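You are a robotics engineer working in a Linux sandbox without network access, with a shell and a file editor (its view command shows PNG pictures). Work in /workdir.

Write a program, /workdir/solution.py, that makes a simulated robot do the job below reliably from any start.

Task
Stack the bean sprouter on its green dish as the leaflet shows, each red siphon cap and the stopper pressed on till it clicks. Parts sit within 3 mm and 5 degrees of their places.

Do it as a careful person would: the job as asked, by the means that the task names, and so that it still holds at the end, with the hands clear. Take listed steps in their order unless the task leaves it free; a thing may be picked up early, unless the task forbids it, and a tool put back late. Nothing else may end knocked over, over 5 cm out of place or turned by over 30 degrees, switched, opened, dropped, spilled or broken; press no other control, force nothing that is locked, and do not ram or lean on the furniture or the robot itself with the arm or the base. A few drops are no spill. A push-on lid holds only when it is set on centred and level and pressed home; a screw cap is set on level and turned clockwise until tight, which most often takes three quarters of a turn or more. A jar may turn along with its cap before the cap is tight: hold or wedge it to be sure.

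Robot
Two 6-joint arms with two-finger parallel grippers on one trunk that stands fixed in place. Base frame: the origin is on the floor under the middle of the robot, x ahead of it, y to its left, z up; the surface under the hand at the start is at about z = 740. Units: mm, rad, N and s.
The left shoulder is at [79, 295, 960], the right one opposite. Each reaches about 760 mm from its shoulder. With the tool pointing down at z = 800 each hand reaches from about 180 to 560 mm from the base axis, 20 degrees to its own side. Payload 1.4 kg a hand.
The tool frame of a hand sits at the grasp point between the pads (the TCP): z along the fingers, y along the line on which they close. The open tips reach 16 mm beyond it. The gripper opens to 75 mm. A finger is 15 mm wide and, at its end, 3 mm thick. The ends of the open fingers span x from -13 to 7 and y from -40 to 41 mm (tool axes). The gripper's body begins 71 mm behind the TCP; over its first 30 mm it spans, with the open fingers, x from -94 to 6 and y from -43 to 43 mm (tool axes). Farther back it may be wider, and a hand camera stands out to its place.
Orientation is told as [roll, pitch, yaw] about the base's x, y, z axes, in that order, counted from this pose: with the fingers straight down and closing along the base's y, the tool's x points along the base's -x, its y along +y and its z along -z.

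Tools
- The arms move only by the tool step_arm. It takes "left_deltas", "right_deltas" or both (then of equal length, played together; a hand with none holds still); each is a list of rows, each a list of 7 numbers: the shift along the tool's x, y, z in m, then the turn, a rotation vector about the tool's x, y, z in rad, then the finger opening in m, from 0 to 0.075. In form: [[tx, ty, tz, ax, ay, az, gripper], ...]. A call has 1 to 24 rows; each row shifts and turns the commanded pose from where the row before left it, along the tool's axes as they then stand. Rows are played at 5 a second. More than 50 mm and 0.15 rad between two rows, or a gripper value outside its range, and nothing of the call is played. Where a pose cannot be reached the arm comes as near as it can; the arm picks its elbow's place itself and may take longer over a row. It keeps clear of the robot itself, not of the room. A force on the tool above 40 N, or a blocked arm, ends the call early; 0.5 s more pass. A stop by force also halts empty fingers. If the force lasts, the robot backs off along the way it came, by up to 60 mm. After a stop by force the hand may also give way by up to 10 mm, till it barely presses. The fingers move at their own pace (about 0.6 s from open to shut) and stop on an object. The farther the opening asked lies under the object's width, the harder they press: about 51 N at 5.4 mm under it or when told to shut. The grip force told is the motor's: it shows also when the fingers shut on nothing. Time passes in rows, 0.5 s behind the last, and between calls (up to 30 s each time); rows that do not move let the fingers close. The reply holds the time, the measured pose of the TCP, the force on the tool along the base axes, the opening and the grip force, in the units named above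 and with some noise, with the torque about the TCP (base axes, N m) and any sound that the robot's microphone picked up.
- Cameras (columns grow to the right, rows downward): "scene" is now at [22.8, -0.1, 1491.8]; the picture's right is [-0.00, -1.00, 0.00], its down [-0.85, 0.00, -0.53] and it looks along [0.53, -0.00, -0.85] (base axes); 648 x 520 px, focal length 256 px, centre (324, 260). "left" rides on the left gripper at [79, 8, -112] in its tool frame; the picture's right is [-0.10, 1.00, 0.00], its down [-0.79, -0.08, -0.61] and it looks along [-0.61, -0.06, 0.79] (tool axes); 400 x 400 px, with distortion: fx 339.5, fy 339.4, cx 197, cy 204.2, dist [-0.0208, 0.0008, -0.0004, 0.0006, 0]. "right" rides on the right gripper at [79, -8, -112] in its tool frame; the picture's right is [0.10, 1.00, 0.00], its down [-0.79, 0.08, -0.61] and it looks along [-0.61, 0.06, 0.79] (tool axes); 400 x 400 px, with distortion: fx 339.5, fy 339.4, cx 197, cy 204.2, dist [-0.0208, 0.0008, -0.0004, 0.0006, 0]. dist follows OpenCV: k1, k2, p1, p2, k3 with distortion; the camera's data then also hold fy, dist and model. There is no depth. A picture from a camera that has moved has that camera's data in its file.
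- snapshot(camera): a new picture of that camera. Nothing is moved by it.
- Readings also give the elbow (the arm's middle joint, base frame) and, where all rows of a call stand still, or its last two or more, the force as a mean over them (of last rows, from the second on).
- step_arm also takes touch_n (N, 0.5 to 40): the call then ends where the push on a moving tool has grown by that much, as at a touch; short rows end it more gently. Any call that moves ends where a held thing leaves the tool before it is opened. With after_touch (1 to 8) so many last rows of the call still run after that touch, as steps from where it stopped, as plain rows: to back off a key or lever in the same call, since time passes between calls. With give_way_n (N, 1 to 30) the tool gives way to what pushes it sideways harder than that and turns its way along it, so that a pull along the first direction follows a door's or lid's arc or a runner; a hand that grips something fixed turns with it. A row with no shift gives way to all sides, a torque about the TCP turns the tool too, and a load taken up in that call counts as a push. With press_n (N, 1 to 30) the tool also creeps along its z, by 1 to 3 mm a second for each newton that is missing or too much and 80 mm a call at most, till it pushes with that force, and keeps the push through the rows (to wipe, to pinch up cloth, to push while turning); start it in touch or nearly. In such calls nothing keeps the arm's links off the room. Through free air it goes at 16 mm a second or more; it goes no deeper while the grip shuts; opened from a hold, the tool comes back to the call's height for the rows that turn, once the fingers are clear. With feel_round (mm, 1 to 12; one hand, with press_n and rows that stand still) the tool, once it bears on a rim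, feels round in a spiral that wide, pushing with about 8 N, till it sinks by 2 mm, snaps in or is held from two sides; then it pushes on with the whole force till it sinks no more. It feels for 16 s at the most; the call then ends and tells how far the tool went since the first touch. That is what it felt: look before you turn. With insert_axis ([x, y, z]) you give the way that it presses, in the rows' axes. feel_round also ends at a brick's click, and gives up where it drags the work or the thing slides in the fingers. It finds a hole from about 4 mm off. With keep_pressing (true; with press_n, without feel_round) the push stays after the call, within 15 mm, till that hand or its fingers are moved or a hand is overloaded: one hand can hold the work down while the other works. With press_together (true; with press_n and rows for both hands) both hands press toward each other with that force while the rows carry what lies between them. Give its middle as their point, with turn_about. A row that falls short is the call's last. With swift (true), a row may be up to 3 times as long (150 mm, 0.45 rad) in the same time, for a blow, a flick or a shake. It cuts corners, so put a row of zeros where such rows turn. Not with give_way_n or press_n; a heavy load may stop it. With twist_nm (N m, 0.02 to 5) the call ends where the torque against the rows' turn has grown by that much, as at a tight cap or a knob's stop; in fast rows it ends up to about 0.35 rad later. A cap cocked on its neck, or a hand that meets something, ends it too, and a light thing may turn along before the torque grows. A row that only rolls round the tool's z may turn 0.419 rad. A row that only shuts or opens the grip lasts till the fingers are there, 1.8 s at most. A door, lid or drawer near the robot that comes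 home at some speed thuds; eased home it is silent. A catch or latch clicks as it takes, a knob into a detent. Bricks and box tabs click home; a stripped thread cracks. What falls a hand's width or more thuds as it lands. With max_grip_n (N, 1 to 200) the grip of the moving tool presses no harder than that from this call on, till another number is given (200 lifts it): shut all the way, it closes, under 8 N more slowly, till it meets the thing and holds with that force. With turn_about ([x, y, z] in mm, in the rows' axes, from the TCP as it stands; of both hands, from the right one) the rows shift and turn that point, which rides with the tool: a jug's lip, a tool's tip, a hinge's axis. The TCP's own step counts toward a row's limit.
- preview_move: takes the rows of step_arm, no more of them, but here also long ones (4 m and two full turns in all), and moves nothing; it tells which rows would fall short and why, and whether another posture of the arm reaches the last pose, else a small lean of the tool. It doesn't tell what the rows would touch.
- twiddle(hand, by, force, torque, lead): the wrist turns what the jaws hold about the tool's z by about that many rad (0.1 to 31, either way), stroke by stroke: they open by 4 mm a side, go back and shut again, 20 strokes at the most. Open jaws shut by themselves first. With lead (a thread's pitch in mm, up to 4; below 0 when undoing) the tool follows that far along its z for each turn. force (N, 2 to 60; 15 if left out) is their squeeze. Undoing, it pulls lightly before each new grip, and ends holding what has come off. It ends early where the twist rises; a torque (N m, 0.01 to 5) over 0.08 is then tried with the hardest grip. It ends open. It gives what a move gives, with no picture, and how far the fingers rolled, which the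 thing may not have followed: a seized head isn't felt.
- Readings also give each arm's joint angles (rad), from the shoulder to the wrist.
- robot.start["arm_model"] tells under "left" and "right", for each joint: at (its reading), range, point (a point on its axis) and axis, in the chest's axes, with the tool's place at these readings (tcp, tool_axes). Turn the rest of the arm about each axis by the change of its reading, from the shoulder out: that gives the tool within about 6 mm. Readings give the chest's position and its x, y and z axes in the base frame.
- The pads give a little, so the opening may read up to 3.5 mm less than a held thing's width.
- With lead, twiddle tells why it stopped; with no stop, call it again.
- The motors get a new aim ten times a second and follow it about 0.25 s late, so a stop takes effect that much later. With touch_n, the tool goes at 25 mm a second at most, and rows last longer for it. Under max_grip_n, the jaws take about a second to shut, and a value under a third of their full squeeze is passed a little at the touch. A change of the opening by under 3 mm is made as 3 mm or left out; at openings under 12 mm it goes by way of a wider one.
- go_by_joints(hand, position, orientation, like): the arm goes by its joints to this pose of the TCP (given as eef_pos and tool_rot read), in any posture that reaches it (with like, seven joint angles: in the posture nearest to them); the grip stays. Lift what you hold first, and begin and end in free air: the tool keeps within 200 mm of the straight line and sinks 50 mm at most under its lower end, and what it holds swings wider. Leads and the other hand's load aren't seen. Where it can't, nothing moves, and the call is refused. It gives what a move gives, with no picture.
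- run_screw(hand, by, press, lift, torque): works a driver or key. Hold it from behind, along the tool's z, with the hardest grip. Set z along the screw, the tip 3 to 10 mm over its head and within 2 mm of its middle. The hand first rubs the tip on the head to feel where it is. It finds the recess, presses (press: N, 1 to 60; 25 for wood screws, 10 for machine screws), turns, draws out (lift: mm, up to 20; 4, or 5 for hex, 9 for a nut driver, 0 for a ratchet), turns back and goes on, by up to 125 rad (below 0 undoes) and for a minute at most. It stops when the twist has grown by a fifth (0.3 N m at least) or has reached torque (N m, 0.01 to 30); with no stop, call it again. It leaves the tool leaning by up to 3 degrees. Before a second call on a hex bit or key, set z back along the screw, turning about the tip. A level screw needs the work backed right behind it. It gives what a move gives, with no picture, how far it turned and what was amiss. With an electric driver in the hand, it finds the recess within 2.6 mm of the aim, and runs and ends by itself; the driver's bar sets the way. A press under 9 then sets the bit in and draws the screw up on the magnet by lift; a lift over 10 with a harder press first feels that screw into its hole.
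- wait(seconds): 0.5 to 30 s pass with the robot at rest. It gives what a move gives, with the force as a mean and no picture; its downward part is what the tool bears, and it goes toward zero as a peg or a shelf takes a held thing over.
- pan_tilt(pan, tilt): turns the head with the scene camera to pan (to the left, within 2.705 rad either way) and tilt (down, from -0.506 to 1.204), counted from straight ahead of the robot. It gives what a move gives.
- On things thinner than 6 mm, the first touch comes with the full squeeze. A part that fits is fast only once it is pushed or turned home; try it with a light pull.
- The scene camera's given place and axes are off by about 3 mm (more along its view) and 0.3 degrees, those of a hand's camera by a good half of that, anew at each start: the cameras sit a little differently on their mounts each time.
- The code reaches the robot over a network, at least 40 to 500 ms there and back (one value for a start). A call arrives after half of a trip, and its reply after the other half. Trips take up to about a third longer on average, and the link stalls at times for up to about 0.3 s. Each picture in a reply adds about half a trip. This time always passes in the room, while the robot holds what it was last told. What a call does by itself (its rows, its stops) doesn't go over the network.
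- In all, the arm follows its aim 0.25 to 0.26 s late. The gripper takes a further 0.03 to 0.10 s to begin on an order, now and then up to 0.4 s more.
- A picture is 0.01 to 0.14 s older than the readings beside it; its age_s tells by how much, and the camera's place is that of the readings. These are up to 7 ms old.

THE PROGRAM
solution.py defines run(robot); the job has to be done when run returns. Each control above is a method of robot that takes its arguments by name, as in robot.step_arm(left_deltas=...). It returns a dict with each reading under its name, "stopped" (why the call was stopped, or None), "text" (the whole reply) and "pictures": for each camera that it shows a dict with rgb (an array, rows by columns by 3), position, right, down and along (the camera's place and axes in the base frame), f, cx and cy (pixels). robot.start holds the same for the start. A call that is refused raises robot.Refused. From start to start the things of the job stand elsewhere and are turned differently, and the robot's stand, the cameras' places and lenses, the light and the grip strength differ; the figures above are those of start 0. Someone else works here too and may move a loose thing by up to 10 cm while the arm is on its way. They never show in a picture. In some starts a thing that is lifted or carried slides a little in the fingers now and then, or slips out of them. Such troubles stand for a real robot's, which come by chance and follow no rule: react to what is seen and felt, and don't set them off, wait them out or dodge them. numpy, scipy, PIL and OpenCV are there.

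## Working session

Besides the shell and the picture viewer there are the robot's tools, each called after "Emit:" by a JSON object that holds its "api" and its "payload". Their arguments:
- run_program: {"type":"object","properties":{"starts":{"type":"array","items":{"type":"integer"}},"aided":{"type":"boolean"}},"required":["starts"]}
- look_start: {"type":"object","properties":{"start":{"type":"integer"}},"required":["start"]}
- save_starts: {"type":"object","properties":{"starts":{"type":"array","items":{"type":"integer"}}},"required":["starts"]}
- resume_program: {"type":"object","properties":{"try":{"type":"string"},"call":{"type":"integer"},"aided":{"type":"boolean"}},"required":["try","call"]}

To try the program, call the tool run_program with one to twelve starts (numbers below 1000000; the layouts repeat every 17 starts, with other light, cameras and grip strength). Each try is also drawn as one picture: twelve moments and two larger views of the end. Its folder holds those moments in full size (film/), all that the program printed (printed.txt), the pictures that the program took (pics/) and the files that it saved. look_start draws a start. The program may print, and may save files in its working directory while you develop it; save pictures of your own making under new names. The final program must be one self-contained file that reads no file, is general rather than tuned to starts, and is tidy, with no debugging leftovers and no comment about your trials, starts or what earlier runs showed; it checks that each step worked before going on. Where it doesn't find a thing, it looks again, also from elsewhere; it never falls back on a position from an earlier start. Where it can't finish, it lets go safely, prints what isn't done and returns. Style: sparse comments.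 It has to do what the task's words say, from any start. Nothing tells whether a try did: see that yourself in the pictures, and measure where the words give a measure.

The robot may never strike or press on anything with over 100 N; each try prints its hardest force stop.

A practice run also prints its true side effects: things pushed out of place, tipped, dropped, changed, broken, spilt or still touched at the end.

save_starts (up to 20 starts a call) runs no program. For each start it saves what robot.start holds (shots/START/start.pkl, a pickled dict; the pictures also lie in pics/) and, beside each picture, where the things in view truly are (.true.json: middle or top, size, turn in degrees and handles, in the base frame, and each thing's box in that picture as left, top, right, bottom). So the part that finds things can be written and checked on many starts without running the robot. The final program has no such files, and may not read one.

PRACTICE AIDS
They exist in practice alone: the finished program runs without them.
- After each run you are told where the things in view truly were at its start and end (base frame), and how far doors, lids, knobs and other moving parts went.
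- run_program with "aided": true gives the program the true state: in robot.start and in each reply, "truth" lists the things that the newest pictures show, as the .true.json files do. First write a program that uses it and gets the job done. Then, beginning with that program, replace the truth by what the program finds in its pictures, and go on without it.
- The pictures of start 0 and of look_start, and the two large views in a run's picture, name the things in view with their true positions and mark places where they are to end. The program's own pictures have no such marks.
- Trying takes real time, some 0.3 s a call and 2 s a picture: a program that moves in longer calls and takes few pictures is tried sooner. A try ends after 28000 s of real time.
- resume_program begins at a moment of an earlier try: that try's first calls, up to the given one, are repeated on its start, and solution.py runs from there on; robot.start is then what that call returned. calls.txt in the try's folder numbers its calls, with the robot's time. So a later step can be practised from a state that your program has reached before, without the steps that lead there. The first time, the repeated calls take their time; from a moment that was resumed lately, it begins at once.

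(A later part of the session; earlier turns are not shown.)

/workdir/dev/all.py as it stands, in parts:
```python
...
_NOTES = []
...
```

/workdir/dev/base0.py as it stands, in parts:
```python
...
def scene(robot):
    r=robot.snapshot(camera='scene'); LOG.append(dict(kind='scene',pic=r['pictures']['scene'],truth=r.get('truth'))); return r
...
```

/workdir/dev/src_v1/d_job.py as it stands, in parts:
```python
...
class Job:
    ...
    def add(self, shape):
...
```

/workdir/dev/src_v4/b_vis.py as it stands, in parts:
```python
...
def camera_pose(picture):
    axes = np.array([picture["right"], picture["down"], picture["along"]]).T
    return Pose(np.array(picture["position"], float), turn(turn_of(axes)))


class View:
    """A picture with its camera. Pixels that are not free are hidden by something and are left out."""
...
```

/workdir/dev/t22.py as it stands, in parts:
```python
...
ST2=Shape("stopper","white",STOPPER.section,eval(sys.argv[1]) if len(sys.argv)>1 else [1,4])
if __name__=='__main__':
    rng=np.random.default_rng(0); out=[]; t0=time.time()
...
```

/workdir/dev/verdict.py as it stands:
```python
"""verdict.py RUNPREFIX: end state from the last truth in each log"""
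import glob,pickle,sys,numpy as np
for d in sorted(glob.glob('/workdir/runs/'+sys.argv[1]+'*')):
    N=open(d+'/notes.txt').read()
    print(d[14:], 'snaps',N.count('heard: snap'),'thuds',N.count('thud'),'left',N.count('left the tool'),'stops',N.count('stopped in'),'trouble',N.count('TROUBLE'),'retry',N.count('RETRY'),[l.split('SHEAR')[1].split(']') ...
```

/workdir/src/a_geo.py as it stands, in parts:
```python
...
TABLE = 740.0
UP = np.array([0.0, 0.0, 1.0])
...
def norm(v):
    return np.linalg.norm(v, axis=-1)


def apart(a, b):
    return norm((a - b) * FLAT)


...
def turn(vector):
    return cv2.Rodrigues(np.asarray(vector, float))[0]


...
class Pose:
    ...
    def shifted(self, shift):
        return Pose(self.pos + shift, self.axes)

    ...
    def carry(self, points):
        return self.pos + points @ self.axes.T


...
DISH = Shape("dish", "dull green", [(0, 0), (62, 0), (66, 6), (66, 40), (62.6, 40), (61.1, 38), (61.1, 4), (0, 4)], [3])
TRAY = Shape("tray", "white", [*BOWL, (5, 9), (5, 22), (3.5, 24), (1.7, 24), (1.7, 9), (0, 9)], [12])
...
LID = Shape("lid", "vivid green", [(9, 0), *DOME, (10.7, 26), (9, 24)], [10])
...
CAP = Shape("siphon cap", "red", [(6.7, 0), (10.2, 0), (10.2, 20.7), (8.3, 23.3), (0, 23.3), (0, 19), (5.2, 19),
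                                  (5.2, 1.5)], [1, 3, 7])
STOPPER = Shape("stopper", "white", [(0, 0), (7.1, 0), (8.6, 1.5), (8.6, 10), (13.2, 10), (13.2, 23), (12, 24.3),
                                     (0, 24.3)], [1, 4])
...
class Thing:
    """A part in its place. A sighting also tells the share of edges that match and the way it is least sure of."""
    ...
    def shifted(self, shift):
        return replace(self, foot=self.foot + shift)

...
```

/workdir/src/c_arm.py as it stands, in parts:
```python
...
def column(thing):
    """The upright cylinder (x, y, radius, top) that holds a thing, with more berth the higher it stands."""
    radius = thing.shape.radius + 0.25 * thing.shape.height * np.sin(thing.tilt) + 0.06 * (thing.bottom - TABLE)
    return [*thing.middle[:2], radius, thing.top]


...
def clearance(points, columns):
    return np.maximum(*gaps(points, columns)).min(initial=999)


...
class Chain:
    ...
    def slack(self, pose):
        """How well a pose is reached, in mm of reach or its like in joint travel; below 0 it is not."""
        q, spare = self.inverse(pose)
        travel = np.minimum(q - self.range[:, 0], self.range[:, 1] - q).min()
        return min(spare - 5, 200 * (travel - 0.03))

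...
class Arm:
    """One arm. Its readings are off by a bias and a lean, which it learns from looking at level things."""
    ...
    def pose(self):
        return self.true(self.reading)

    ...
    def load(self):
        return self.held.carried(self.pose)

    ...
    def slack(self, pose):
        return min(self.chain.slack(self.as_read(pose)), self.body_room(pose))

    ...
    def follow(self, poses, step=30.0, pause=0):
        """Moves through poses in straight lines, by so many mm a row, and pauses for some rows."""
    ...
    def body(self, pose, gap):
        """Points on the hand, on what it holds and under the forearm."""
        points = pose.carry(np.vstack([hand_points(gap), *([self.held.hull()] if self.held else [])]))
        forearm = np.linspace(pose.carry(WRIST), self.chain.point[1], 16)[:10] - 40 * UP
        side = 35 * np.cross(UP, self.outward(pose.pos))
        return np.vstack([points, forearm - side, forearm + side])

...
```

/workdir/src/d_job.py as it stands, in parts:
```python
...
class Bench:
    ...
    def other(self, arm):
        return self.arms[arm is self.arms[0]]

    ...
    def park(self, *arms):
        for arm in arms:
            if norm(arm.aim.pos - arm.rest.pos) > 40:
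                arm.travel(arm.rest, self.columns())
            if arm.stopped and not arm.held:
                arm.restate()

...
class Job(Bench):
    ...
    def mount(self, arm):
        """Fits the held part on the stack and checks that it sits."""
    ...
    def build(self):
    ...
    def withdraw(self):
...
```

Emit:
{"api": "run_program", "payload": {"starts": [119,120,121,122,123,124,125,126,127,128,129,130], "aided": true}}

```text
start 119: the program ran to its end; ended at 808 s after 441 calls; force stops 0; side effects: none; picture: runs/030_start119/film.png
truly, at the start (base frame, mm): sprouter dish middle [596.0, 84.0, 760.0], turned -179.0 degrees; sprouting tray middle [404.0, 274.0, 762.0], turned -109.0 degrees; sprouting tray middle [645.0, 252.0, 762.0], turned 70.0 degrees; sprouting tray middle [594.0, -196.0, 762.0], turned 13.0 degrees; sprouter lid middle [401.0, -212.0, 753.0], turned 124.0 degrees; siphon cap middle [436.0, 153.0, 751.0], turned -67.0 degrees; siphon cap middle [364.0, 121.0, 751.0], turned 53.0 degrees; siphon cap middle [503.0, -50.0, 751.0], turned 4.0 degrees; sprouter stopper middle [456.0, 87.0, 752.0], turned 174.0 degrees; lemon cone middle [360.0, -510.0, 765.0], turned -90.0 degrees; squeezer strainer middle [390.0, -400.0, 754.0], turned -90.0 degrees; lime cone middle [360.0, -600.0, 757.0], turned -90.0 degrees; squeezer jug middle [480.0, -520.0, 774.0], turned -90.0 degrees; squeezer cover middle [580.0, -410.0, 777.0], turned -90.0 degrees
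truly, at the end (base frame, mm): sprouter dish middle [445.0, -49.0, 760.0], turned 138.0 degrees; sprouting tray middle [444.0, -49.0, 795.0], turned -136.0 degrees; sprouting tray middle [443.0, -49.0, 869.0], turned 3.0 degrees; sprouting tray middle [442.0, -49.0, 832.0], turned 44.0 degrees; sprouter lid middle [444.0, -48.0, 897.0], turned 138.0 degrees; sprouter stopper middle [444.0, -48.0, 912.0], turned 140.0 degrees; lemon cone middle [360.0, -510.0, 765.0], turned -90.0 degrees; lime cone middle [360.0, -600.0, 757.0], turned -90.0 degrees; squeezer strainer middle [390.0, -400.0, 754.0], turned -90.0 degrees; squeezer jug middle [480.0, -520.0, 774.0], turned -90.0 degrees; squeezer cover middle [580.0, -410.0, 777.0], turned -90.0 degrees
[141] the tray is not where it was; [305] the right arm stopped: the part has slipped out

start 120: the program ran to its end; ended at 750 s after 420 calls; force stops 0; side effects: none; picture: runs/030_start120/film.png
truly, at the start (base frame, mm): sprouter dish middle [540.0, -38.0, 760.0], turned 81.0 degrees; sprouting tray middle [310.0, 171.0, 762.0], turned -78.0 degrees; sprouting tray middle [530.0, 203.0, 762.0], turned 81.0 degrees; sprouting tray middle [579.0, -238.0, 762.0], turned 16.0 degrees; sprouter lid middle [342.0, -198.0, 753.0], turned -84.0 degrees; siphon cap middle [339.0, -89.0, 751.0], turned -102.0 degrees; siphon cap middle [332.0, 57.0, 751.0], turned 108.0 degrees; siphon cap middle [355.0, -308.0, 751.0], turned -38.0 degrees; sprouter stopper middle [386.0, -53.0, 752.0], turned -134.0 degrees; squeezer strainer middle [340.0, -450.0, 754.0], turned -90.0 degrees; squeezer cover middle [530.0, -460.0, 777.0], turned -90.0 degrees
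truly, at the end (base frame, mm): sprouter dish middle [432.0, -10.0, 760.0], turned 88.0 degrees; sprouting tray middle [431.0, -10.0, 795.0], turned -80.0 degrees; sprouting tray middle [429.0, -10.0, 832.0], turned 63.0 degrees; sprouting tray middle [430.0, -10.0, 869.0], turned 41.0 degrees; sprouter lid middle [431.0, -9.0, 897.0], turned -66.0 degrees; sprouter stopper middle [431.0, -9.0, 912.0], turned -112.0 degrees; lemon cone middle [310.0, -560.0, 765.0], turned -90.0 degrees; squeezer strainer middle [340.0, -450.0, 754.0], turned -90.0 degrees; lime cone middle [310.0, -650.0, 757.0], turned -90.0 degrees; squeezer jug middle [430.0, -570.0, 774.0], turned -90.0 degrees; squeezer cover middle [530.0, -460.0, 777.0], turned -90.0 degrees

start 121: the program ran to its end; ended at 777 s after 410 calls; force stops 0; side effects: none; picture: runs/030_start121/film.png
truly, at the start (base frame, mm): sprouter dish middle [510.0, 70.0, 760.0], turned -90.0 degrees; sprouting tray middle [397.0, 276.0, 762.0], turned -5.0 degrees; sprouting tray middle [607.0, 351.0, 762.0], turned 32.0 degrees; sprouting tray middle [634.0, -119.0, 762.0], turned -59.0 degrees; sprouter lid middle [425.0, -168.0, 753.0], turned -179.0 degrees; siphon cap middle [622.0, 84.0, 751.0], turned -59.0 degrees; siphon cap middle [529.0, 217.0, 751.0], turned -1.0 degrees; siphon cap middle [699.0, 181.0, 751.0], turned 168.0 degrees; sprouter stopper middle [300.0, 100.0, 752.0], turned 57.0 degrees; squeezer strainer middle [390.0, -350.0, 754.0], turned -90.0 degrees
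truly, at the end (base frame, mm): sprouter dish middle [431.0, 1.0, 760.0], turned -92.0 degrees; sprouting tray middle [431.0, 1.0, 795.0], turned -26.0 degrees; sprouting tray middle [430.0, 2.0, 832.0], turned -12.0 degrees; sprouting tray middle [431.0, 1.0, 869.0], turned -18.0 degrees; sprouter lid middle [432.0, 0.0, 897.0], turned -159.0 degrees; sprouter stopper middle [432.0, 0.0, 912.0], turned 59.0 degrees; lemon cone middle [360.0, -460.0, 765.0], turned -90.0 degrees; lime cone middle [360.0, -550.0, 757.0], turned -90.0 degrees; squeezer strainer middle [390.0, -350.0, 754.0], turned -90.0 degrees; squeezer jug middle [480.0, -470.0, 774.0], turned -90.0 degrees; squeezer cover middle [580.0, -360.0, 777.0], turned -90.0 degrees

start 122: the program ran to its end; ended at 793 s after 394 calls; force stops 0; side effects: none; picture: runs/030_start122/film.png
truly, at the start (base frame, mm): sprouter dish middle [558.0, 103.0, 760.0], turned -120.0 degrees; sprouting tray middle [388.0, 312.0, 762.0], turned 155.0 degrees; sprouting tray middle [567.0, 326.0, 762.0], turned -89.0 degrees; sprouting tray middle [613.0, -101.0, 762.0], turned 72.0 degrees; sprouter lid middle [359.0, -115.0, 753.0], turned 35.0 degrees; siphon cap middle [559.0, 222.0, 751.0], turned -178.0 degrees; siphon cap middle [304.0, 9.0, 751.0], turned 66.0 degrees; siphon cap middle [379.0, 91.0, 751.0], turned 169.0 degrees; sprouter stopper middle [488.0, -182.0, 752.0], turned 96.0 degrees; squeezer strainer middle [390.0, -350.0, 754.0], turned -90.0 degrees; lemon cone middle [360.0, -460.0, 765.0], turned -90.0 degrees; squeezer cover middle [580.0, -360.0, 777.0], turned -90.0 degrees; squeezer jug middle [480.0, -470.0, 774.0], turned -90.0 degrees
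truly, at the end (base frame, mm): sprouter dish middle [474.0, 11.0, 760.0], turned -137.0 degrees; sprouting tray middle [473.0, 11.0, 795.0], turned 127.0 degrees; sprouting tray middle [472.0, 12.0, 832.0], turned -118.0 degrees; sprouting tray middle [473.0, 12.0, 869.0], turned 112.0 degrees; sprouter lid middle [474.0, 12.0, 897.0], turned 54.0 degrees; sprouter stopper middle [474.0, 12.0, 912.0], turned 115.0 degrees; lemon cone middle [360.0, -460.0, 765.0], turned -90.0 degrees; lime cone middle [360.0, -550.0, 757.0], turned -90.0 degrees; squeezer strainer middle [390.0, -350.0, 754.0], turned -90.0 degrees; squeezer jug middle [480.0, -470.0, 774.0], turned -90.0 degrees; squeezer cover middle [580.0, -360.0, 777.0], turned -90.0 degrees

start 123: the program ran to its end; ended at 925 s after 481 calls; force stops 0; side effects: none; picture: runs/030_start123/film.png
truly, at the start (base frame, mm): sprouter dish middle [636.0, 54.0, 760.0], turned 86.0 degrees; sprouting tray middle [441.0, 295.0, 762.0], turned 139.0 degrees; sprouting tray middle [655.0, 274.0, 762.0], turned -123.0 degrees; sprouting tray middle [675.0, -137.0, 762.0], turned 14.0 degrees; sprouter lid middle [493.0, -154.0, 753.0], turned 172.0 degrees; siphon cap middle [410.0, 13.0, 751.0], turned -157.0 degrees; siphon cap middle [438.0, 129.0, 751.0], turned 142.0 degrees; siphon cap middle [390.0, 81.0, 751.0], turned -114.0 degrees; sprouter stopper middle [474.0, 12.0, 752.0], turned -110.0 degrees; squeezer strainer middle [440.0, -350.0, 754.0], turned -90.0 degrees; lemon cone middle [410.0, -460.0, 765.0], turned -90.0 degrees
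truly, at the end (base frame, mm): sprouter dish middle [430.0, -12.0, 760.0], turned 47.0 degrees; sprouting tray middle [429.0, -12.0, 795.0], turned 115.0 degrees; sprouting tray middle [428.0, -11.0, 832.0], turned -167.0 degrees; sprouting tray middle [429.0, -11.0, 869.0], turned 61.0 degrees; sprouter lid middle [430.0, -11.0, 897.0], turned -169.0 degrees; sprouter stopper middle [430.0, -11.0, 912.0], turned -116.0 degrees; lemon cone middle [410.0, -460.0, 765.0], turned -90.0 degrees; lime cone middle [410.0, -550.0, 757.0], turned -90.0 degrees; squeezer strainer middle [440.0, -350.0, 754.0], turned -90.0 degrees; squeezer jug middle [530.0, -470.0, 774.0], turned -90.0 degrees

start 124: the program ran to its end; ended at 702 s after 400 calls; force stops 0; side effects: none; picture: runs/030_start124/film.png
truly, at the start (base frame, mm): sprouter dish middle [511.0, 131.0, 760.0], turned -90.0 degrees; sprouting tray middle [394.0, 380.0, 762.0], turned -3.0 degrees; sprouting tray middle [584.0, 299.0, 762.0], turned -106.0 degrees; sprouting tray middle [646.0, -103.0, 762.0], turned 106.0 degrees; sprouter lid middle [375.0, -60.0, 753.0], turned -112.0 degrees; siphon cap middle [379.0, 279.0, 751.0], turned -31.0 degrees; siphon cap middle [509.0, -21.0, 751.0], turned -133.0 degrees; siphon cap middle [526.0, -106.0, 751.0], turned -88.0 degrees; sprouter stopper middle [381.0, 193.0, 752.0], turned 178.0 degrees; lemon cone middle [360.0, -410.0, 765.0], turned -90.0 degrees; lime cone middle [360.0, -500.0, 757.0], turned -90.0 degrees; squeezer strainer middle [390.0, -300.0, 754.0], turned -90.0 degrees; squeezer jug middle [480.0, -420.0, 774.0], turned -90.0 degrees; squeezer cover middle [580.0, -310.0, 777.0], turned -90.0 degrees
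truly, at the end (base frame, mm): sprouter dish middle [453.0, 86.0, 760.0], turned -89.0 degrees; sprouting tray middle [452.0, 85.0, 795.0], turned -31.0 degrees; sprouting tray middle [451.0, 85.0, 832.0], turned -132.0 degrees; sprouting tray middle [451.0, 86.0, 869.0], turned 145.0 degrees; sprouter lid middle [452.0, 85.0, 897.0], turned -92.0 degrees; sprouter stopper middle [452.0, 85.0, 912.0], turned -153.0 degrees; lime cone middle [360.0, -500.0, 757.0], turned -90.0 degrees; lemon cone middle [360.0, -410.0, 765.0], turned -90.0 degrees; squeezer jug middle [480.0, -420.0, 774.0], turned -90.0 degrees; squeezer strainer middle [390.0, -300.0, 754.0], turned -90.0 degrees; squeezer cover middle [580.0, -310.0, 777.0], turned -90.0 degrees

start 125: the program ran to its end; ended at 680 s after 428 calls; force stops 0; side effects: none; picture: runs/030_start125/film.png
truly, at the start (base frame, mm): sprouter dish middle [503.0, 38.0, 760.0], turned -2.0 degrees; sprouting tray middle [311.0, 301.0, 762.0], turned -11.0 degrees; sprouting tray middle [515.0, 353.0, 762.0], turned -31.0 degrees; sprouting tray middle [559.0, -176.0, 762.0], turned 108.0 degrees; sprouter lid middle [354.0, -175.0, 753.0], turned 31.0 degrees; siphon cap middle [330.0, 38.0, 751.0], turned -86.0 degrees; siphon cap middle [622.0, 151.0, 751.0], turned 18.0 degrees; siphon cap middle [289.0, 122.0, 751.0], turned -21.0 degrees; sprouter stopper middle [407.0, 139.0, 752.0], turned 153.0 degrees; squeezer strainer middle [340.0, -350.0, 754.0], turned -90.0 degrees; squeezer cover middle [530.0, -360.0, 777.0], turned -90.0 degrees; lemon cone middle [310.0, -460.0, 765.0], turned -90.0 degrees
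truly, at the end (base frame, mm): sprouter dish middle [446.0, -1.0, 760.0], turned -13.0 degrees; sprouting tray middle [445.0, 0.0, 795.0], turned -30.0 degrees; sprouting tray middle [445.0, 1.0, 832.0], turned -72.0 degrees; sprouting tray middle [446.0, 1.0, 869.0], turned 130.0 degrees; sprouter lid middle [446.0, 1.0, 897.0], turned 47.0 degrees; sprouter stopper middle [446.0, 1.0, 912.0], turned 121.0 degrees; lemon cone middle [310.0, -460.0, 765.0], turned -90.0 degrees; lime cone middle [310.0, -550.0, 757.0], turned -90.0 degrees; squeezer strainer middle [340.0, -350.0, 754.0], turned -90.0 degrees; squeezer jug middle [430.0, -470.0, 774.0], turned -90.0 degrees; squeezer cover middle [530.0, -360.0, 777.0], turned -90.0 degrees

start 126: the program ran to its end; ended at 780 s after 459 calls; force stops 0; side effects: none; picture: runs/030_start126/film.png
truly, at the start (base frame, mm): sprouter dish middle [598.0, -52.0, 760.0], turned 26.0 degrees; sprouting tray middle [417.0, 121.0, 762.0], turned 91.0 degrees; sprouting tray middle [610.0, 233.0, 762.0], turned 75.0 degrees; sprouting tray middle [589.0, -241.0, 762.0], turned -177.0 degrees; sprouter lid middle [425.0, -307.0, 753.0], turned 12.0 degrees; siphon cap middle [468.0, 4.0, 751.0], turned 100.0 degrees; siphon cap middle [468.0, -157.0, 751.0], turned 168.0 degrees; siphon cap middle [389.0, -50.0, 751.0], turned 136.0 degrees; sprouter stopper middle [461.0, -64.0, 752.0], turned 85.0 degrees; squeezer strainer middle [440.0, -450.0, 754.0], turned -90.0 degrees; lemon cone middle [410.0, -560.0, 765.0], turned -90.0 degrees; squeezer cover middle [630.0, -460.0, 777.0], turned -90.0 degrees
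truly, at the end (base frame, mm): sprouter dish middle [511.0, -15.0, 760.0], turned 49.0 degrees; sprouting tray middle [510.0, -16.0, 832.0], turned 89.0 degrees; sprouting tray middle [510.0, -15.0, 869.0], turned 48.0 degrees; sprouting tray middle [511.0, -16.0, 795.0], turned -151.0 degrees; sprouter lid middle [511.0, -14.0, 897.0], turned 46.0 degrees; sprouter stopper middle [511.0, -14.0, 912.0], turned 85.0 degrees; lemon cone middle [410.0, -560.0, 765.0], turned -90.0 degrees; squeezer strainer middle [440.0, -450.0, 754.0], turned -90.0 degrees; lime cone middle [410.0, -650.0, 757.0], turned -90.0 degrees; squeezer jug middle [530.0, -570.0, 774.0], turned -90.0 degrees; squeezer cover middle [630.0, -460.0, 777.0], turned -90.0 degrees

start 127: the program ran to its end; ended at 734 s after 379 calls; force stops 0; side effects: none; picture: runs/030_start127/film.png
truly, at the start (base frame, mm): sprouter dish middle [547.0, 52.0, 760.0], turned -67.0 degrees; sprouting tray middle [302.0, 242.0, 762.0], turned -5.0 degrees; sprouting tray middle [524.0, 246.0, 762.0], turned 26.0 degrees; sprouting tray middle [523.0, -254.0, 762.0], turned 92.0 degrees; sprouter lid middle [344.0, -228.0, 753.0], turned 73.0 degrees; siphon cap middle [300.0, -63.0, 751.0], turned -117.0 degrees; siphon cap middle [411.0, 123.0, 751.0], turned 31.0 degrees; siphon cap middle [341.0, 86.0, 751.0], turned 129.0 degrees; sprouter stopper middle [361.0, -23.0, 752.0], turned 164.0 degrees; squeezer strainer middle [340.0, -400.0, 754.0], turned -90.0 degrees; squeezer cover middle [530.0, -410.0, 777.0], turned -90.0 degrees
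truly, at the end (base frame, mm): sprouter dish middle [478.0, 3.0, 760.0], turned -86.0 degrees; sprouting tray middle [477.0, 4.0, 795.0], turned -2.0 degrees; sprouting tray middle [477.0, 4.0, 832.0], turned 8.0 degrees; sprouting tray middle [477.0, 4.0, 869.0], turned 124.0 degrees; sprouter lid middle [478.0, 5.0, 897.0], turned 94.0 degrees; sprouter stopper middle [478.0, 5.0, 912.0], turned -173.0 degrees; lemon cone middle [310.0, -510.0, 765.0], turned -90.0 degrees; lime cone middle [310.0, -600.0, 757.0], turned -90.0 degrees; squeezer strainer middle [340.0, -400.0, 754.0], turned -90.0 degrees; squeezer jug middle [430.0, -520.0, 774.0], turned -90.0 degrees; squeezer cover middle [530.0, -410.0, 777.0], turned -90.0 degrees

start 128: the program ran to its end; ended at 788 s after 418 calls; force stops 0; side effects: none; picture: runs/030_start128/film.png
truly, at the start (base frame, mm): sprouter dish middle [489.0, 106.0, 760.0], turned -76.0 degrees; sprouting tray middle [323.0, 291.0, 762.0], turned 85.0 degrees; sprouting tray middle [553.0, 305.0, 762.0], turned 72.0 degrees; sprouting tray middle [546.0, -150.0, 762.0], turned 92.0 degrees; sprouter lid middle [354.0, -188.0, 753.0], turned -68.0 degrees; siphon cap middle [486.0, -4.0, 751.0], turned -173.0 degrees; siphon cap middle [412.0, -44.0, 751.0], turned 140.0 degrees; siphon cap middle [356.0, -23.0, 751.0], turned -114.0 degrees; sprouter stopper middle [276.0, -68.0, 752.0], turned 7.0 degrees; squeezer strainer middle [340.0, -350.0, 754.0], turned -90.0 degrees; squeezer cover middle [530.0, -360.0, 777.0], turned -90.0 degrees; lemon cone middle [310.0, -460.0, 765.0], turned -90.0 degrees; squeezer jug middle [430.0, -470.0, 774.0], turned -90.0 degrees
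truly, at the end (base frame, mm): sprouter dish middle [437.0, 74.0, 760.0], turned -70.0 degrees; sprouting tray middle [436.0, 74.0, 795.0], turned 69.0 degrees; sprouting tray middle [436.0, 74.0, 832.0], turned 53.0 degrees; sprouting tray middle [437.0, 75.0, 869.0], turned 113.0 degrees; sprouter lid middle [436.0, 76.0, 897.0], turned -35.0 degrees; sprouter stopper middle [436.0, 76.0, 912.0], turned 37.0 degrees; lemon cone middle [310.0, -460.0, 765.0], turned -90.0 degrees; lime cone middle [310.0, -550.0, 757.0], turned -90.0 degrees; squeezer strainer middle [340.0, -350.0, 754.0], turned -90.0 degrees; squeezer jug middle [430.0, -470.0, 774.0], turned -90.0 degrees; squeezer cover middle [530.0, -360.0, 777.0], turned -90.0 degrees

start 129: the program ran to its end; ended at 875 s after 510 calls; force stops 0; side effects: none; picture: runs/030_start129/film.png
truly, at the start (base frame, mm): sprouter dish middle [606.0, 71.0, 760.0], turned 157.0 degrees; sprouting tray middle [407.0, 368.0, 762.0], turned 171.0 degrees; sprouting tray middle [644.0, 333.0, 762.0], turned 136.0 degrees; sprouting tray middle [651.0, -122.0, 762.0], turned -107.0 degrees; sprouter lid middle [438.0, -135.0, 753.0], turned 82.0 degrees; siphon cap middle [522.0, 428.0, 751.0], turned -168.0 degrees; siphon cap middle [468.0, 108.0, 751.0], turned -65.0 degrees; siphon cap middle [424.0, 109.0, 751.0], turned 37.0 degrees; sprouter stopper middle [378.0, 19.0, 752.0], turned 142.0 degrees; squeezer strainer middle [440.0, -300.0, 754.0], turned -90.0 degrees; lemon cone middle [410.0, -410.0, 765.0], turned -90.0 degrees; squeezer cover middle [630.0, -310.0, 777.0], turned -90.0 degrees; squeezer jug middle [530.0, -420.0, 774.0], turned -90.0 degrees
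truly, at the end (base frame, mm): sprouter dish middle [420.0, 32.0, 760.0], turned 139.0 degrees; sprouting tray middle [419.0, 33.0, 795.0], turned 134.0 degrees; sprouting tray middle [419.0, 32.0, 869.0], turned 76.0 degrees; sprouting tray middle [418.0, 33.0, 832.0], turned -86.0 degrees; sprouter lid middle [419.0, 33.0, 897.0], turned 100.0 degrees; sprouter stopper middle [419.0, 33.0, 912.0], turned 147.0 degrees; lemon cone middle [410.0, -410.0, 765.0], turned -90.0 degrees; lime cone middle [410.0, -500.0, 757.0], turned -90.0 degrees; squeezer strainer middle [440.0, -300.0, 754.0], turned -90.0 degrees; squeezer jug middle [530.0, -420.0, 774.0], turned -90.0 degrees

start 130: the program ran to its end; ended at 942 s after 488 calls; force stops 0; side effects: none; picture: runs/030_start130/film.png
truly, at the start (base frame, mm): sprouter dish middle [577.0, -44.0, 760.0], turned 87.0 degrees; sprouting tray middle [423.0, 158.0, 762.0], turned -65.0 degrees; sprouting tray middle [617.0, 203.0, 762.0], turned 96.0 degrees; sprouting tray middle [642.0, -232.0, 762.0], turned 8.0 degrees; sprouter lid middle [383.0, -271.0, 753.0], turned -155.0 degrees; siphon cap middle [393.0, -58.0, 751.0], turned 103.0 degrees; siphon cap middle [319.0, -41.0, 751.0], turned -16.0 degrees; siphon cap middle [400.0, 22.0, 751.0], turned 48.0 degrees; sprouter stopper middle [533.0, -227.0, 752.0], turned -67.0 degrees; squeezer strainer middle [390.0, -450.0, 754.0], turned -90.0 degrees
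truly, at the end (base frame, mm): sprouter dish middle [434.0, -11.0, 760.0], turned 115.0 degrees; sprouting tray middle [433.0, -11.0, 795.0], turned -74.0 degrees; sprouting tray middle [432.0, -11.0, 832.0], turned 64.0 degrees; sprouting tray middle [433.0, -11.0, 869.0], turned 64.0 degrees; sprouter lid middle [434.0, -11.0, 897.0], turned -124.0 degrees; sprouter stopper middle [434.0, -11.0, 912.0], turned -37.0 degrees; lemon cone middle [360.0, -560.0, 765.0], turned -90.0 degrees; squeezer strainer middle [390.0, -450.0, 754.0], turned -90.0 degrees; lime cone middle [360.0, -650.0, 757.0], turned -90.0 degrees; squeezer jug middle [480.0, -570.0, 774.0], turned -90.0 degrees; squeezer cover middle [580.0, -460.0, 777.0], turned -90.0 degrees
```

```bash
cd /workdir && cat > dev/t35.py <<'E'
import glob,pickle,numpy as np,collections
C=collections.defaultdict(collections.Counter)
for d in sorted(glob.glob('/workdir/runs/01[89]*')+glob.glob('/workdir/runs/02[049]*')+glob.glob('/workdir/runs/030*')):
    start,LOG=pickle.load(open(d+'/log.pkl','rb')); seen=set()
    for n,kw,r in LOG:
        if n!='snapshot': continue
        L={}
        for t in r.get('truth',[]):
            if t['tilt']<1 and t['name'] in('sprouter dish','sprouting tray','sprouter lid') and t['centre'][2] in (760,795,832,869,897): L[(760,795,832,869,897).index(t['centre'][2])]=tuple(t['centre'][:2])
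        for a in L:
            for b in L:
                if a<b and (a,b,L[a],L[b]) not in seen:
                    seen.add((a,b,L[a],L[b])); C[a,b][tuple(int(x) for x in sorted(abs(np.subtract(L[a],L[b])))[::-1])]+=1
for k in sorted(C): print(k,sorted(C[k].items()))
E
python3 dev/t35.py; python3 dev/verdict.py 030
```

```text
(0, 1) [((0, 0), 20), ((1, 0), 65), ((1, 1), 33), ((2, 0), 3), ((2, 1), 2)]
(0, 2) [((0, 0), 2), ((1, 0), 14), ((1, 1), 20), ((2, 0), 32), ((2, 1), 40), ((2, 2), 4), ((3, 0), 5), ((3, 1), 3), ((3, 2), 1)]
(0, 3) [((0, 0), 4), ((1, 0), 14), ((1, 1), 20), ((2, 0), 24), ((2, 1), 26), ((2, 2), 14), ((3, 0), 22), ((3, 1), 32), ((3, 2), 13), ((4, 0), 6), ((4, 1), 6), ((4, 2), 1)]
(0, 4) [((0, 0), 13), ((1, 0), 37), ((1, 1), 23), ((2, 0), 18), ((2, 1), 32), ((2, 2), 15), ((3, 0), 7), ((3, 1), 23), ((3, 2), 15), ((3, 3), 5), ((4, 0), 8), ((4, 1), 20), ((4, 2), 8), ((4, 3), 2), ((5, 1), 2), ((7, 3), 1), ((7, 4), 1), ((153, 86), 1)]
(1, 2) [((0, 0), 13), ((1, 0), 65), ((1, 1), 40), ((2, 0), 7), ((2, 1), 4)]
(1, 3) [((0, 0), 14), ((1, 0), 43), ((1, 1), 33), ((2, 0), 29), ((2, 1), 42), ((2, 2), 6), ((3, 0), 10), ((3, 1), 8)]
(1, 4) [((0, 0), 20), ((1, 0), 49), ((1, 1), 45), ((2, 0), 28), ((2, 1), 29), ((2, 2), 12), ((3, 0), 11), ((3, 1), 20), ((3, 2), 9), ((4, 1), 3), ((4, 2), 2), ((7, 4), 1), ((7, 5), 1), ((153, 87), 1)]
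(2, 3) [((0, 0), 28), ((1, 0), 102), ((1, 1), 50), ((2, 0), 7), ((2, 1), 4)]
(2, 4) [((0, 0), 19), ((1, 0), 66), ((1, 1), 47), ((2, 0), 37), ((2, 1), 52), ((2, 2), 5), ((3, 1), 5), ((6, 5), 1), ((6, 6), 1), ((152, 88), 1)]
(3, 4) [((0, 0), 34), ((1, 0), 122), ((1, 1), 77), ((2, 0), 6), ((2, 1), 9)]
030_start119 snaps 4 thuds 0 left 1 stops 1 trouble 2 retry 0 [' [-3.2 -1. ]', ' [-0.3  1.3]']
030_start120 snaps 4 thuds 0 left 0 stops 0 trouble 0 retry 0 [' [-3.6 -1.5]', ' [0.4 1.3]']
030_start121 snaps 4 thuds 0 left 0 stops 0 trouble 0 retry 0 [' [-1.8  2.1]', ' [ 0.8 -1. ]']
030_start122 snaps 4 thuds 0 left 0 stops 0 trouble 0 retry 0 [' [-1.7  2. ]', ' [ 0.8 -0.1]']
030_start123 snaps 4 thuds 0 left 0 stops 0 trouble 0 retry 0 [' [-3.1 -0.1]', ' [1.1 0.3]']
030_start124 snaps 4 thuds 0 left 0 stops 0 trouble 0 retry 0 [' [-3.  -0.2]', ' [ 0.8 -0.1]']
030_start125 snaps 4 thuds 0 left 0 stops 0 trouble 0 retry 0 [' [-2.3 -0.8]', ' [1.2 0.6]']
030_start126 snaps 4 thuds 0 left 0 stops 0 trouble 0 retry 0 [' [-1.5 -2.8]', ' [0.  1.6]']
030_start127 snaps 4 thuds 0 left 0 stops 0 trouble 0 retry 0 [' [0.3 0.4]']
030_start128 snaps 4 thuds 0 left 0 stops 0 trouble 0 retry 0 [' [ 0.1 -2.4]', ' [-0.3  0.8]']
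030_start129 snaps 4 thuds 0 left 0 stops 0 trouble 0 retry 0 [' [-2.3 -1.5]', ' [0.4 0.3]']
030_start130 snaps 4 thuds 0 left 0 stops 0 trouble 0 retry 0 [' [-1.5  0.4]', ' [ 0.4 -0.1]']
```

```bash
cd /workdir && cat dev/lib.py; echo ----; cat dev/t12.py; echo ----; cat dev/t28.py; echo ---; cat dev/t33.py; nproc
```

```text
import glob
exec(compile(''.join(open(f).read() for f in sorted(glob.glob('/workdir/src/*.py')))+open('/workdir/dev/dbg.py').read(),'/workdir/dev/all.py','exec'))
open('/workdir/dev/all.py','w').write(''.join(open(f).read() for f in sorted(glob.glob('/workdir/src/*.py')))+open('/workdir/dev/dbg.py').read())
_KEEP=True
SH={'sprouter dish':DISH,'sprouting tray':TRAY,'sprouter lid':LID,'siphon cap':CAP,'sprouter stopper':STOPPER}
----
from lib import *
import lib,pickle,time
st=pickle.load(open('../shots/0/start.pkl','rb'))
class R:
    start=st
    def snapshot(s,camera): return {'pictures':{'scene':s.pic}}
for d in sorted(glob.glob('/workdir/runs/00[89]*')):
    e=[e for e in pickle.load(open(d+'/log.pkl','rb')) if e['kind']=='scene'][0]
    r=R(); r.pic=e['pic']; j=Job(r); j.park=lambda *a:None
    t0=time.time(); j.survey(); t1=time.time(); out=[]; d0=j.stack[0].foot
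    for i in range(8):
        site,way=j.choose_site()
        t=way and next((Thing(way[0].shape,p) for p in j.spare_places(way[0],site)),None)
        if t:
            out.append('%s->%s'%(way[0].foot[:2].round(),t.foot[:2])); j.loose.remove(way[0]); j.loose.append(t)
        elif norm(site-j.stack[0].foot)>1: j.stack=[Thing(DISH,site)]
        else: break
    t2=time.time(); o2=[]
    for sh in ORDER:
        seat=seat_on(j.stack[-1],sh); G={t:j.best_grasp(t,seat.foot,j.obstacles(t)) for t in j.loose if t.shape is sh}
        if not any(G.values()): o2.append('FAIL'); break
        t=min((t for t in G if G[t]),key=lambda t:G[t].cost); g=G[t]; j.loose.remove(t)
        o2.append('%s%d/%d:%.1f'%(g.arm.side[0],round(np.degrees(g.yaw-g.arm.heading(t.foot))),round(np.degrees(g.pitch)),g.cost))
        if not sh.small: j.stack.append(seat)
    print(d[-2:],'%.1f %.1f %.1f'%(t1-t0,t2-t1,time.time()-t2),len(j.clutter),d0[:2].round(),site[:2].round(),len(out),' '.join(o2))
----
from lib import *
import lib,pickle,time,sys
lib._KEEP=False
start,LOG=pickle.load(open('/workdir/runs/024_start91/log.pkl','rb'))
class R: pass
r=R(); r.start=start; job=Job(r)
site=np.array([460.,0,740])
for n in (2,4):
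    job.stack=[Thing(DISH,site)]+[Thing(CAPPED_TRAY if k<3 else LID,site+UP*(33.2+37.2*k)) for k in range(n)]
    print('levels',n); print('    '+' '.join('%4d'%a for a in range(0,181,20)))
    for rad in (78,84,90,100,115,130,160):
        row=[]
        for a in range(0,181,20):
            t=Thing(CAP,site+turn(UP*np.radians(a))[:,0]*rad); job.loose=[t]
            g=job.best_grasp(t,site+UP*(37*n),job.obstacles(t))
            if g: row.append('%4.1f'%g.cost)
            else:
                g=job.best_grasp(t,np.array([420,220,740.]),job.obstacles(t)); row.append('  m ' if g else '  - ')
        print('%3d'%rad,*row)
---
from lib import *
import lib,pickle,time,sys
lib._KEEP=False
start,LOG=pickle.load(open('/workdir/runs/024_start91/log.pkl','rb'))
class R: pass
r=R(); r.start=start; job=Job(r)
site=np.array([450.,30,740])
job.stack=[Thing(DISH,site)]+[Thing(CAPPED_TRAY,site+UP*(33.2+37.2*k)) for k in range(3)]
for a in range(0,-181,-15):
    out=turn(UP*np.radians(a))[:,0]; row=[]
    for tilt,rad in ((83,83),(76,91)):
        ax=out*np.sin(np.radians(tilt))+UP*np.cos(np.radians(tilt))
        t=Thing(LID,site+out*rad+UP*65-ax*13,ax); job.loose=[t]
        gs=[job.best_grasp(t,np.array(p),job.obstacles(t)) for p in ([400,-200,740.],[500,-200,740.],[400,200,740.])]
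        g=min(filter(None,gs),key=lambda g:g.cost,default=None)
        row.append(g and '%s %s %.1f'%(g.arm.side,np.degrees([g.yaw-g.arm.heading(t.foot),g.pitch,g.spin]),g.cost))
    print(a,*row)
2
```

```bash
cd /workdir && cat > dev/t36.py <<'E'
import glob,pickle,numpy as np,re
np.set_printoptions(precision=0,suppress=True,linewidth=250)
L={}
for d in sorted(glob.glob('/workdir/runs/029*')+glob.glob('/workdir/runs/030*')):
    n=int(d.split('start')[1])%17
    start,LOG=pickle.load(open(d+'/log.pkl','rb'))
    T=[r['truth'] for a,kw,r in LOG if a=='snapshot' and kw['camera']=='scene'][0]
    allT=[t for a,kw,r in LOG if a=='snapshot' for t in r['truth']]+start['truth']
    o=np.array([t['centre'][:2] for t in allT if t['name']=='squeezer strainer'][0])-[390,-400]
    lf=[t for t in allT if t['name']=='bean sprouter leaflet']
    P={k:sorted([tuple(np.array(t['centre'][:2])-o) for t in T if t['name']==k],key=lambda p:(p[1]<0,p[0])) for k in('sprouter dish','sprouting tray','sprouter lid','siphon cap','sprouter stopper')}
    L[n]=(o,P,lf[:1])
for n in sorted(L):
    o,P,lf=L[n]; print('%2d'%n,'%4d %4d |'%tuple(o),' '.join('%4d,%4d'%p for k in P for p in P[k]), *[ (np.array(t['centre'][:2])-o, t.get('size')) for t in lf])
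pickle.dump(L,open('/workdir/dev/layouts.pkl','wb'))
E
python3 dev/t36.py
```

```text
 0    0    0 |  596,  84  404, 274  645, 252  594,-196  401,-212  364, 121  436, 153  503, -50  456,  87 (array([831., -81.]), [420.0, 193.0, 265.0])
 1  -50  -50 |  590,  12  360, 221  580, 253  629,-188  392,-148  382, 107  389, -39  405,-258  436,  -3 (array([827.,  75.]), [420.0, 193.0, 265.0])
 2    0   50 |  510,  20  397, 226  607, 301  634,-169  425,-218  529, 167  622,  34  699, 131  300,  50 (array([851., -49.]), [420.0, 193.0, 265.0])
 3    0   50 |  558,  53  388, 262  567, 276  613,-151  359,-165  379,  41  559, 172  304, -41  488,-232 (array([846., -16.]), [420.0, 193.0, 265.0])
 4   50   50 |  586,   4  391, 245  605, 224  625,-187  443,-204  340,  31  388,  79  360, -37  424, -38 (array([839.,  39.]), [420.0, 193.0, 265.0])
 5    0  100 |  511,  31  394, 280  584, 199  646,-203  375,-160  379, 179  509,-121  526,-206  381,  93 (array([824., 130.]), [420.0, 193.0, 265.0])
 6  -50   50 |  553, -12  361, 251  565, 303  609,-226  404,-225  339,  72  672, 101  380, -12  457,  89 (array([862.,   1.]), [420.0, 193.0, 265.0])
 7   50  -50 |  548,  -2  367, 171  560, 283  539,-191  375,-257  339,   0  418,  54  418,-107  411, -14 (array([778.,  72.]), [420.0, 193.0, 265.0])
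 8  -50    0 |  597,  52  352, 242  574, 246  573,-254  394,-228  391,  86  461, 123  350, -63  411, -23 (array([826.,  19.]), [420.0, 193.0, 265.0])
 9  -50   50 |  539,  56  373, 241  603, 255  596,-200  404,-238  406, -73  462, -94  536, -54  326,-118 (array([809.,  49.]), [420.0, 193.0, 265.0])
10   50  100 |  556, -29  357, 268  594, 233  601,-222  388,-235  374,   9  418,   8  472, 328  328, -81 (array([830., 122.]), [420.0, 193.0, 265.0])
11    0  -50 |  577,   6  423, 208  617, 253  642,-182  383,-221  319,   9  400,  72  393,  -8  533,-177 (array([864.,  23.]), [420.0, 193.0, 265.0])
12   50  -50 |  575,  56  405, 255  620, 244  612,-235  412,-256  353, -87  417,-142  460, -67  419,  90 (array([825.,  32.]), [420.0, 193.0, 265.0])
13  -50   50 |  531,  -5  425, 193  613, 207  624,-230  418,-207  366,  89  669,  46  318, -23  636, -68 (array([843., -47.]), [420.0, 193.0, 265.0])
14    0    0 |  510,  20  376, 226  570, 205  626,-164  383,-254  409,  66  588, 326  665,  63  409, -63 (array([847., -34.]), [420.0, 193.0, 265.0])
15   50 -100 |  491,   4  388, 252  571, 237  608,-218  402,-249  353, 104  440, 141  355, -71  385,  28 (array([783., 108.]), [420.0, 193.0, 265.0])
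16    0    0 |  517,  22  375, 214  627, 220  616,-273  409,-223  392,  -2  556,-148  604, -99  501, 144 (array([856.,  53.]), [420.0, 193.0, 265.0])
```

```bash
cd /workdir && cat > dev/t37.py <<'E'
"""kinematic dry run on random layouts: t37.py first last"""
from lib import *
import lib,pickle,time,sys,traceback
lib._KEEP=False
STARTS=[pickle.load(open(f,'rb')) for f in sorted(glob.glob('/workdir/shots/*/start.pkl'))]
def layout(rng):
    o=np.array([rng.choice([-50,0,50]),rng.choice([-100,-50,0,50,100]),TABLE])
    while True:
        T=[]
        for s,x,y in((DISH,(485,610),(-40,90)),(TRAY,(345,440),(165,290)),(TRAY,(550,655),(190,310)),(TRAY,(535,655),(-280,-145)),(LID,(345,450),(-270,-140))):
            T.append(Thing(s,o+[rng.uniform(*x),rng.uniform(*y),0],match=1))
        if min(apart(a.foot,b.foot) for a,b in itertools.combinations(T,2))>165: break
    for s in(CAP,CAP,CAP,STOPPER):
        while True:
            p=o+[rng.uniform(295,700),rng.uniform(-270,335),0]
            if all(apart(p,t.foot)>(42 if t.shape.small else 98) for t in T) and min(apart(p,np.array([79,295*k,0])) for k in(1,-1))<650: break
        T.append(Thing(s,p,match=1))
    return T,o
class FV:
    def __init__(s,arm): s.eye=arm.pose.carry(arm.mount.pos); s.axes=np.eye(3); s.free=np.ones((2,2),bool)
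    def locate(s,g,*a,**k): return replace(g,match=1.)
    fit=search=locate
    def examine(s,g,w):
        t=min((t for t in W.things if t.shape is g.shape),key=lambda t:apart(t.foot,g.foot))
        return replace(t) if apart(t.foot,g.foot)<w else None
    def cover(s,*a): return ~s.free
    def without(s,*a): return s
class W: pass
def play(s,commands):
    for c in commands:
        s.command=s.reading=c; W.rows+=1
        W.slack=min(W.slack,s.chain.slack(c))
        o=W.job.other(s); a=s.body(c,max(s.gap,s.opening)); b=o.body(o.pose,o.gap)
        d=norm(a[:,None]-b).min()
        if d<W.arms[0]: W.arms=(d,[f.name for f in traceback.extract_stack()][-5:-2])
    if s.opening: s.gap=s.opening
def grip(s,pose,width):
    s.follow([pose.shifted(UP*36),pose],8); s.opening=0; s.gap=width
def lower(s,depth): s.follow([s.pose.shifted(-UP*depth)])
Arm.play=play; Arm.grip=grip; Arm.lower=lower; Arm.press=lambda s:None; Arm.look=lambda s:FV(s)
class J(Job):
    def survey(s):
        s.park(*s.arms)
        s.loose=[replace(t) for t in W.things if t.shape is not DISH]
        if len(s.stack)<2: s.stack=[replace(t) for t in W.things if t.shape is DISH]
        for t in s.loose:
            if t.shape.small and clearance(np.linspace(t.middle,s.scene.eye,200),[column(u) for u in s.stack])<8: W.notes.add('hidden')
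    def pick(s,thing,grasp):
        W.picks+=1
        true=min((t for t in W.things if t.shape is thing.shape),key=lambda t:apart(t.foot,thing.foot))
        if W.picks==W.when:
            for _ in range(100):
                p=true.foot+turn(UP*W.rng.uniform(0,7))[0]*W.rng.uniform(40,100)
                if all(apart(p,t.foot)>t.shape.radius+true.shape.radius+W.room for t in W.things+s.stack[1:] if t is not true) and 290<p[0]-W.o[0]<690:
                    true.foot=p; W.notes.add('moved %s %s'%(true.shape.name,p[:2].round())); break
        super().pick(thing,grasp); W.things.remove(true); W.cost=max(W.cost,grasp.cost)
    def put_down(s,arm,pose):
        sh=arm.held.shape; super().put_down(arm,pose); W.things.append(replace((s.stack if sh is DISH else s.loose)[-1]))
    def shear(s):
        super().shear(); return np.array([[0,0,0],[3.*(s.lid_moves==0),0,0]])
def one(seed,room=25):
    rng=W.rng=np.random.default_rng(seed); W.things,W.o=layout(rng); W.room=room
    W.rows=W.picks=W.cost=0; W.slack=99; W.arms=(999,); W.notes=set(); W.when=rng.integers(1,20)
    class R: start=STARTS[seed%len(STARTS)]; Refused=KeyError
    j=W.job=J(R()); pic=R.start['pictures']['scene']; j.scene=View(pic,camera_pose(pic))
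    j.clutter=[[x+W.o[0],y+W.o[1],r,TABLE+80] for x,y,r in((390,-400,70),(580,-410,70),(360,-510,45),(480,-520,75))]
    t0=time.time(); res='ok'; lib._NOTES.clear()
    try: j.build(); j.withdraw()
    except Trouble as e: res='FAIL %s %s'%(e,len(j.todo))
    except Exception: res='CRASH '+traceback.format_exc()
    tr=set(n.split('] ')[1] for n in lib._NOTES if ('TROUBLE' in n or 'RETRY' in n) and 'not where' not in n)
    odd=res!='ok' or tr or W.arms[0]<40 or W.slack<-1 or 'hidden' in W.notes or W.cost>9 or W.picks>14
    print(seed,'ODD' if odd else '',res,'picks',W.picks,'cost %.1f slack %.0f arms %.0f'%(W.cost,W.slack,W.arms[0]),W.arms[1] if W.arms[0]<40 else '',j.stack[0].foot[:2].round() if j.stack else '',*W.notes,*tr,'%.0fs'%(time.time()-t0),flush=True)
if __name__=='__main__':
    for seed in range(int(sys.argv[1]),int(sys.argv[2])): one(seed)
    if len(sys.argv)>3: print('\n'.join(n[:200] for n in lib._NOTES if n.split()[1] in('PICK','PUT','site','TROUBLE')))
E
cd dev && (OMP_NUM_THREADS=1 timeout 500 python3 t37.py 0 200 > k0.txt & sleep 2; OMP_NUM_THREADS=1 timeout 500 python3 t37.py 200 400 > k1.txt; wait); cat k0.txt k1.txt | wc -l; grep -h ODD k0.txt k1.txt | cut -c1-220 | head -50
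```

```text
973
0 ODD CRASH Traceback (most recent call last):
1 ODD CRASH Traceback (most recent call last):
2 ODD CRASH Traceback (most recent call last):
3 ODD CRASH Traceback (most recent call last):
4 ODD CRASH Traceback (most recent call last):
5 ODD CRASH Traceback (most recent call last):
6 ODD CRASH Traceback (most recent call last):
7 ODD CRASH Traceback (most recent call last):
8 ODD CRASH Traceback (most recent call last):
9 ODD CRASH Traceback (most recent call last):
10 ODD CRASH Traceback (most recent call last):
11 ODD CRASH Traceback (most recent call last):
12 ODD CRASH Traceback (most recent call last):
13 ODD CRASH Traceback (most recent call last):
14 ODD CRASH Traceback (most recent call last):
15 ODD CRASH Traceback (most recent call last):
16 ODD CRASH Traceback (most recent call last):
17 ODD CRASH Traceback (most recent call last):
18 ODD CRASH Traceback (most recent call last):
19 ODD CRASH Traceback (most recent call last):
20 ODD CRASH Traceback (most recent call last):
21 ODD CRASH Traceback (most recent call last):
22 ODD CRASH Traceback (most recent call last):
23 ODD CRASH Traceback (most recent call last):
24 ODD CRASH Traceback (most recent call last):
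25 ODD CRASH Traceback (most recent call last):
26 ODD CRASH Traceback (most recent call last):
27 ODD CRASH Traceback (most recent call last):
200 ODD CRASH Traceback (most recent call last):
201 ODD CRASH Traceback (most recent call last):
202 ODD CRASH Traceback (most recent call last):
203 ODD CRASH Traceback (most recent call last):
204 ODD CRASH Traceback (most recent call last):
205 ODD CRASH Traceback (most recent call last):
206 ODD CRASH Traceback (most recent call last):
207 ODD CRASH Traceback (most recent call last):
208 ODD CRASH Traceback (most recent call last):
209 ODD CRASH Traceback (most recent call last):
210 ODD CRASH Traceback (most recent call last):
211 ODD CRASH Traceback (most recent call last):
212 ODD CRASH Traceback (most recent call last):
213 ODD CRASH Traceback (most recent call last):
214 ODD CRASH Traceback (most recent call last):
215 ODD CRASH Traceback (most recent call last):
216 ODD CRASH Traceback (most recent call last):
217 ODD CRASH Traceback (most recent call last):
218 ODD CRASH Traceback (most recent call last):
219 ODD CRASH Traceback (most recent call last):
220 ODD FAIL the parts could not be arranged 4 picks 22 cost 18.1 slack 0 arms 59  [566. 142.] hidden moved tray [ 636. -162.] 76s
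221 ODD CRASH Traceback (most recent call last):
```

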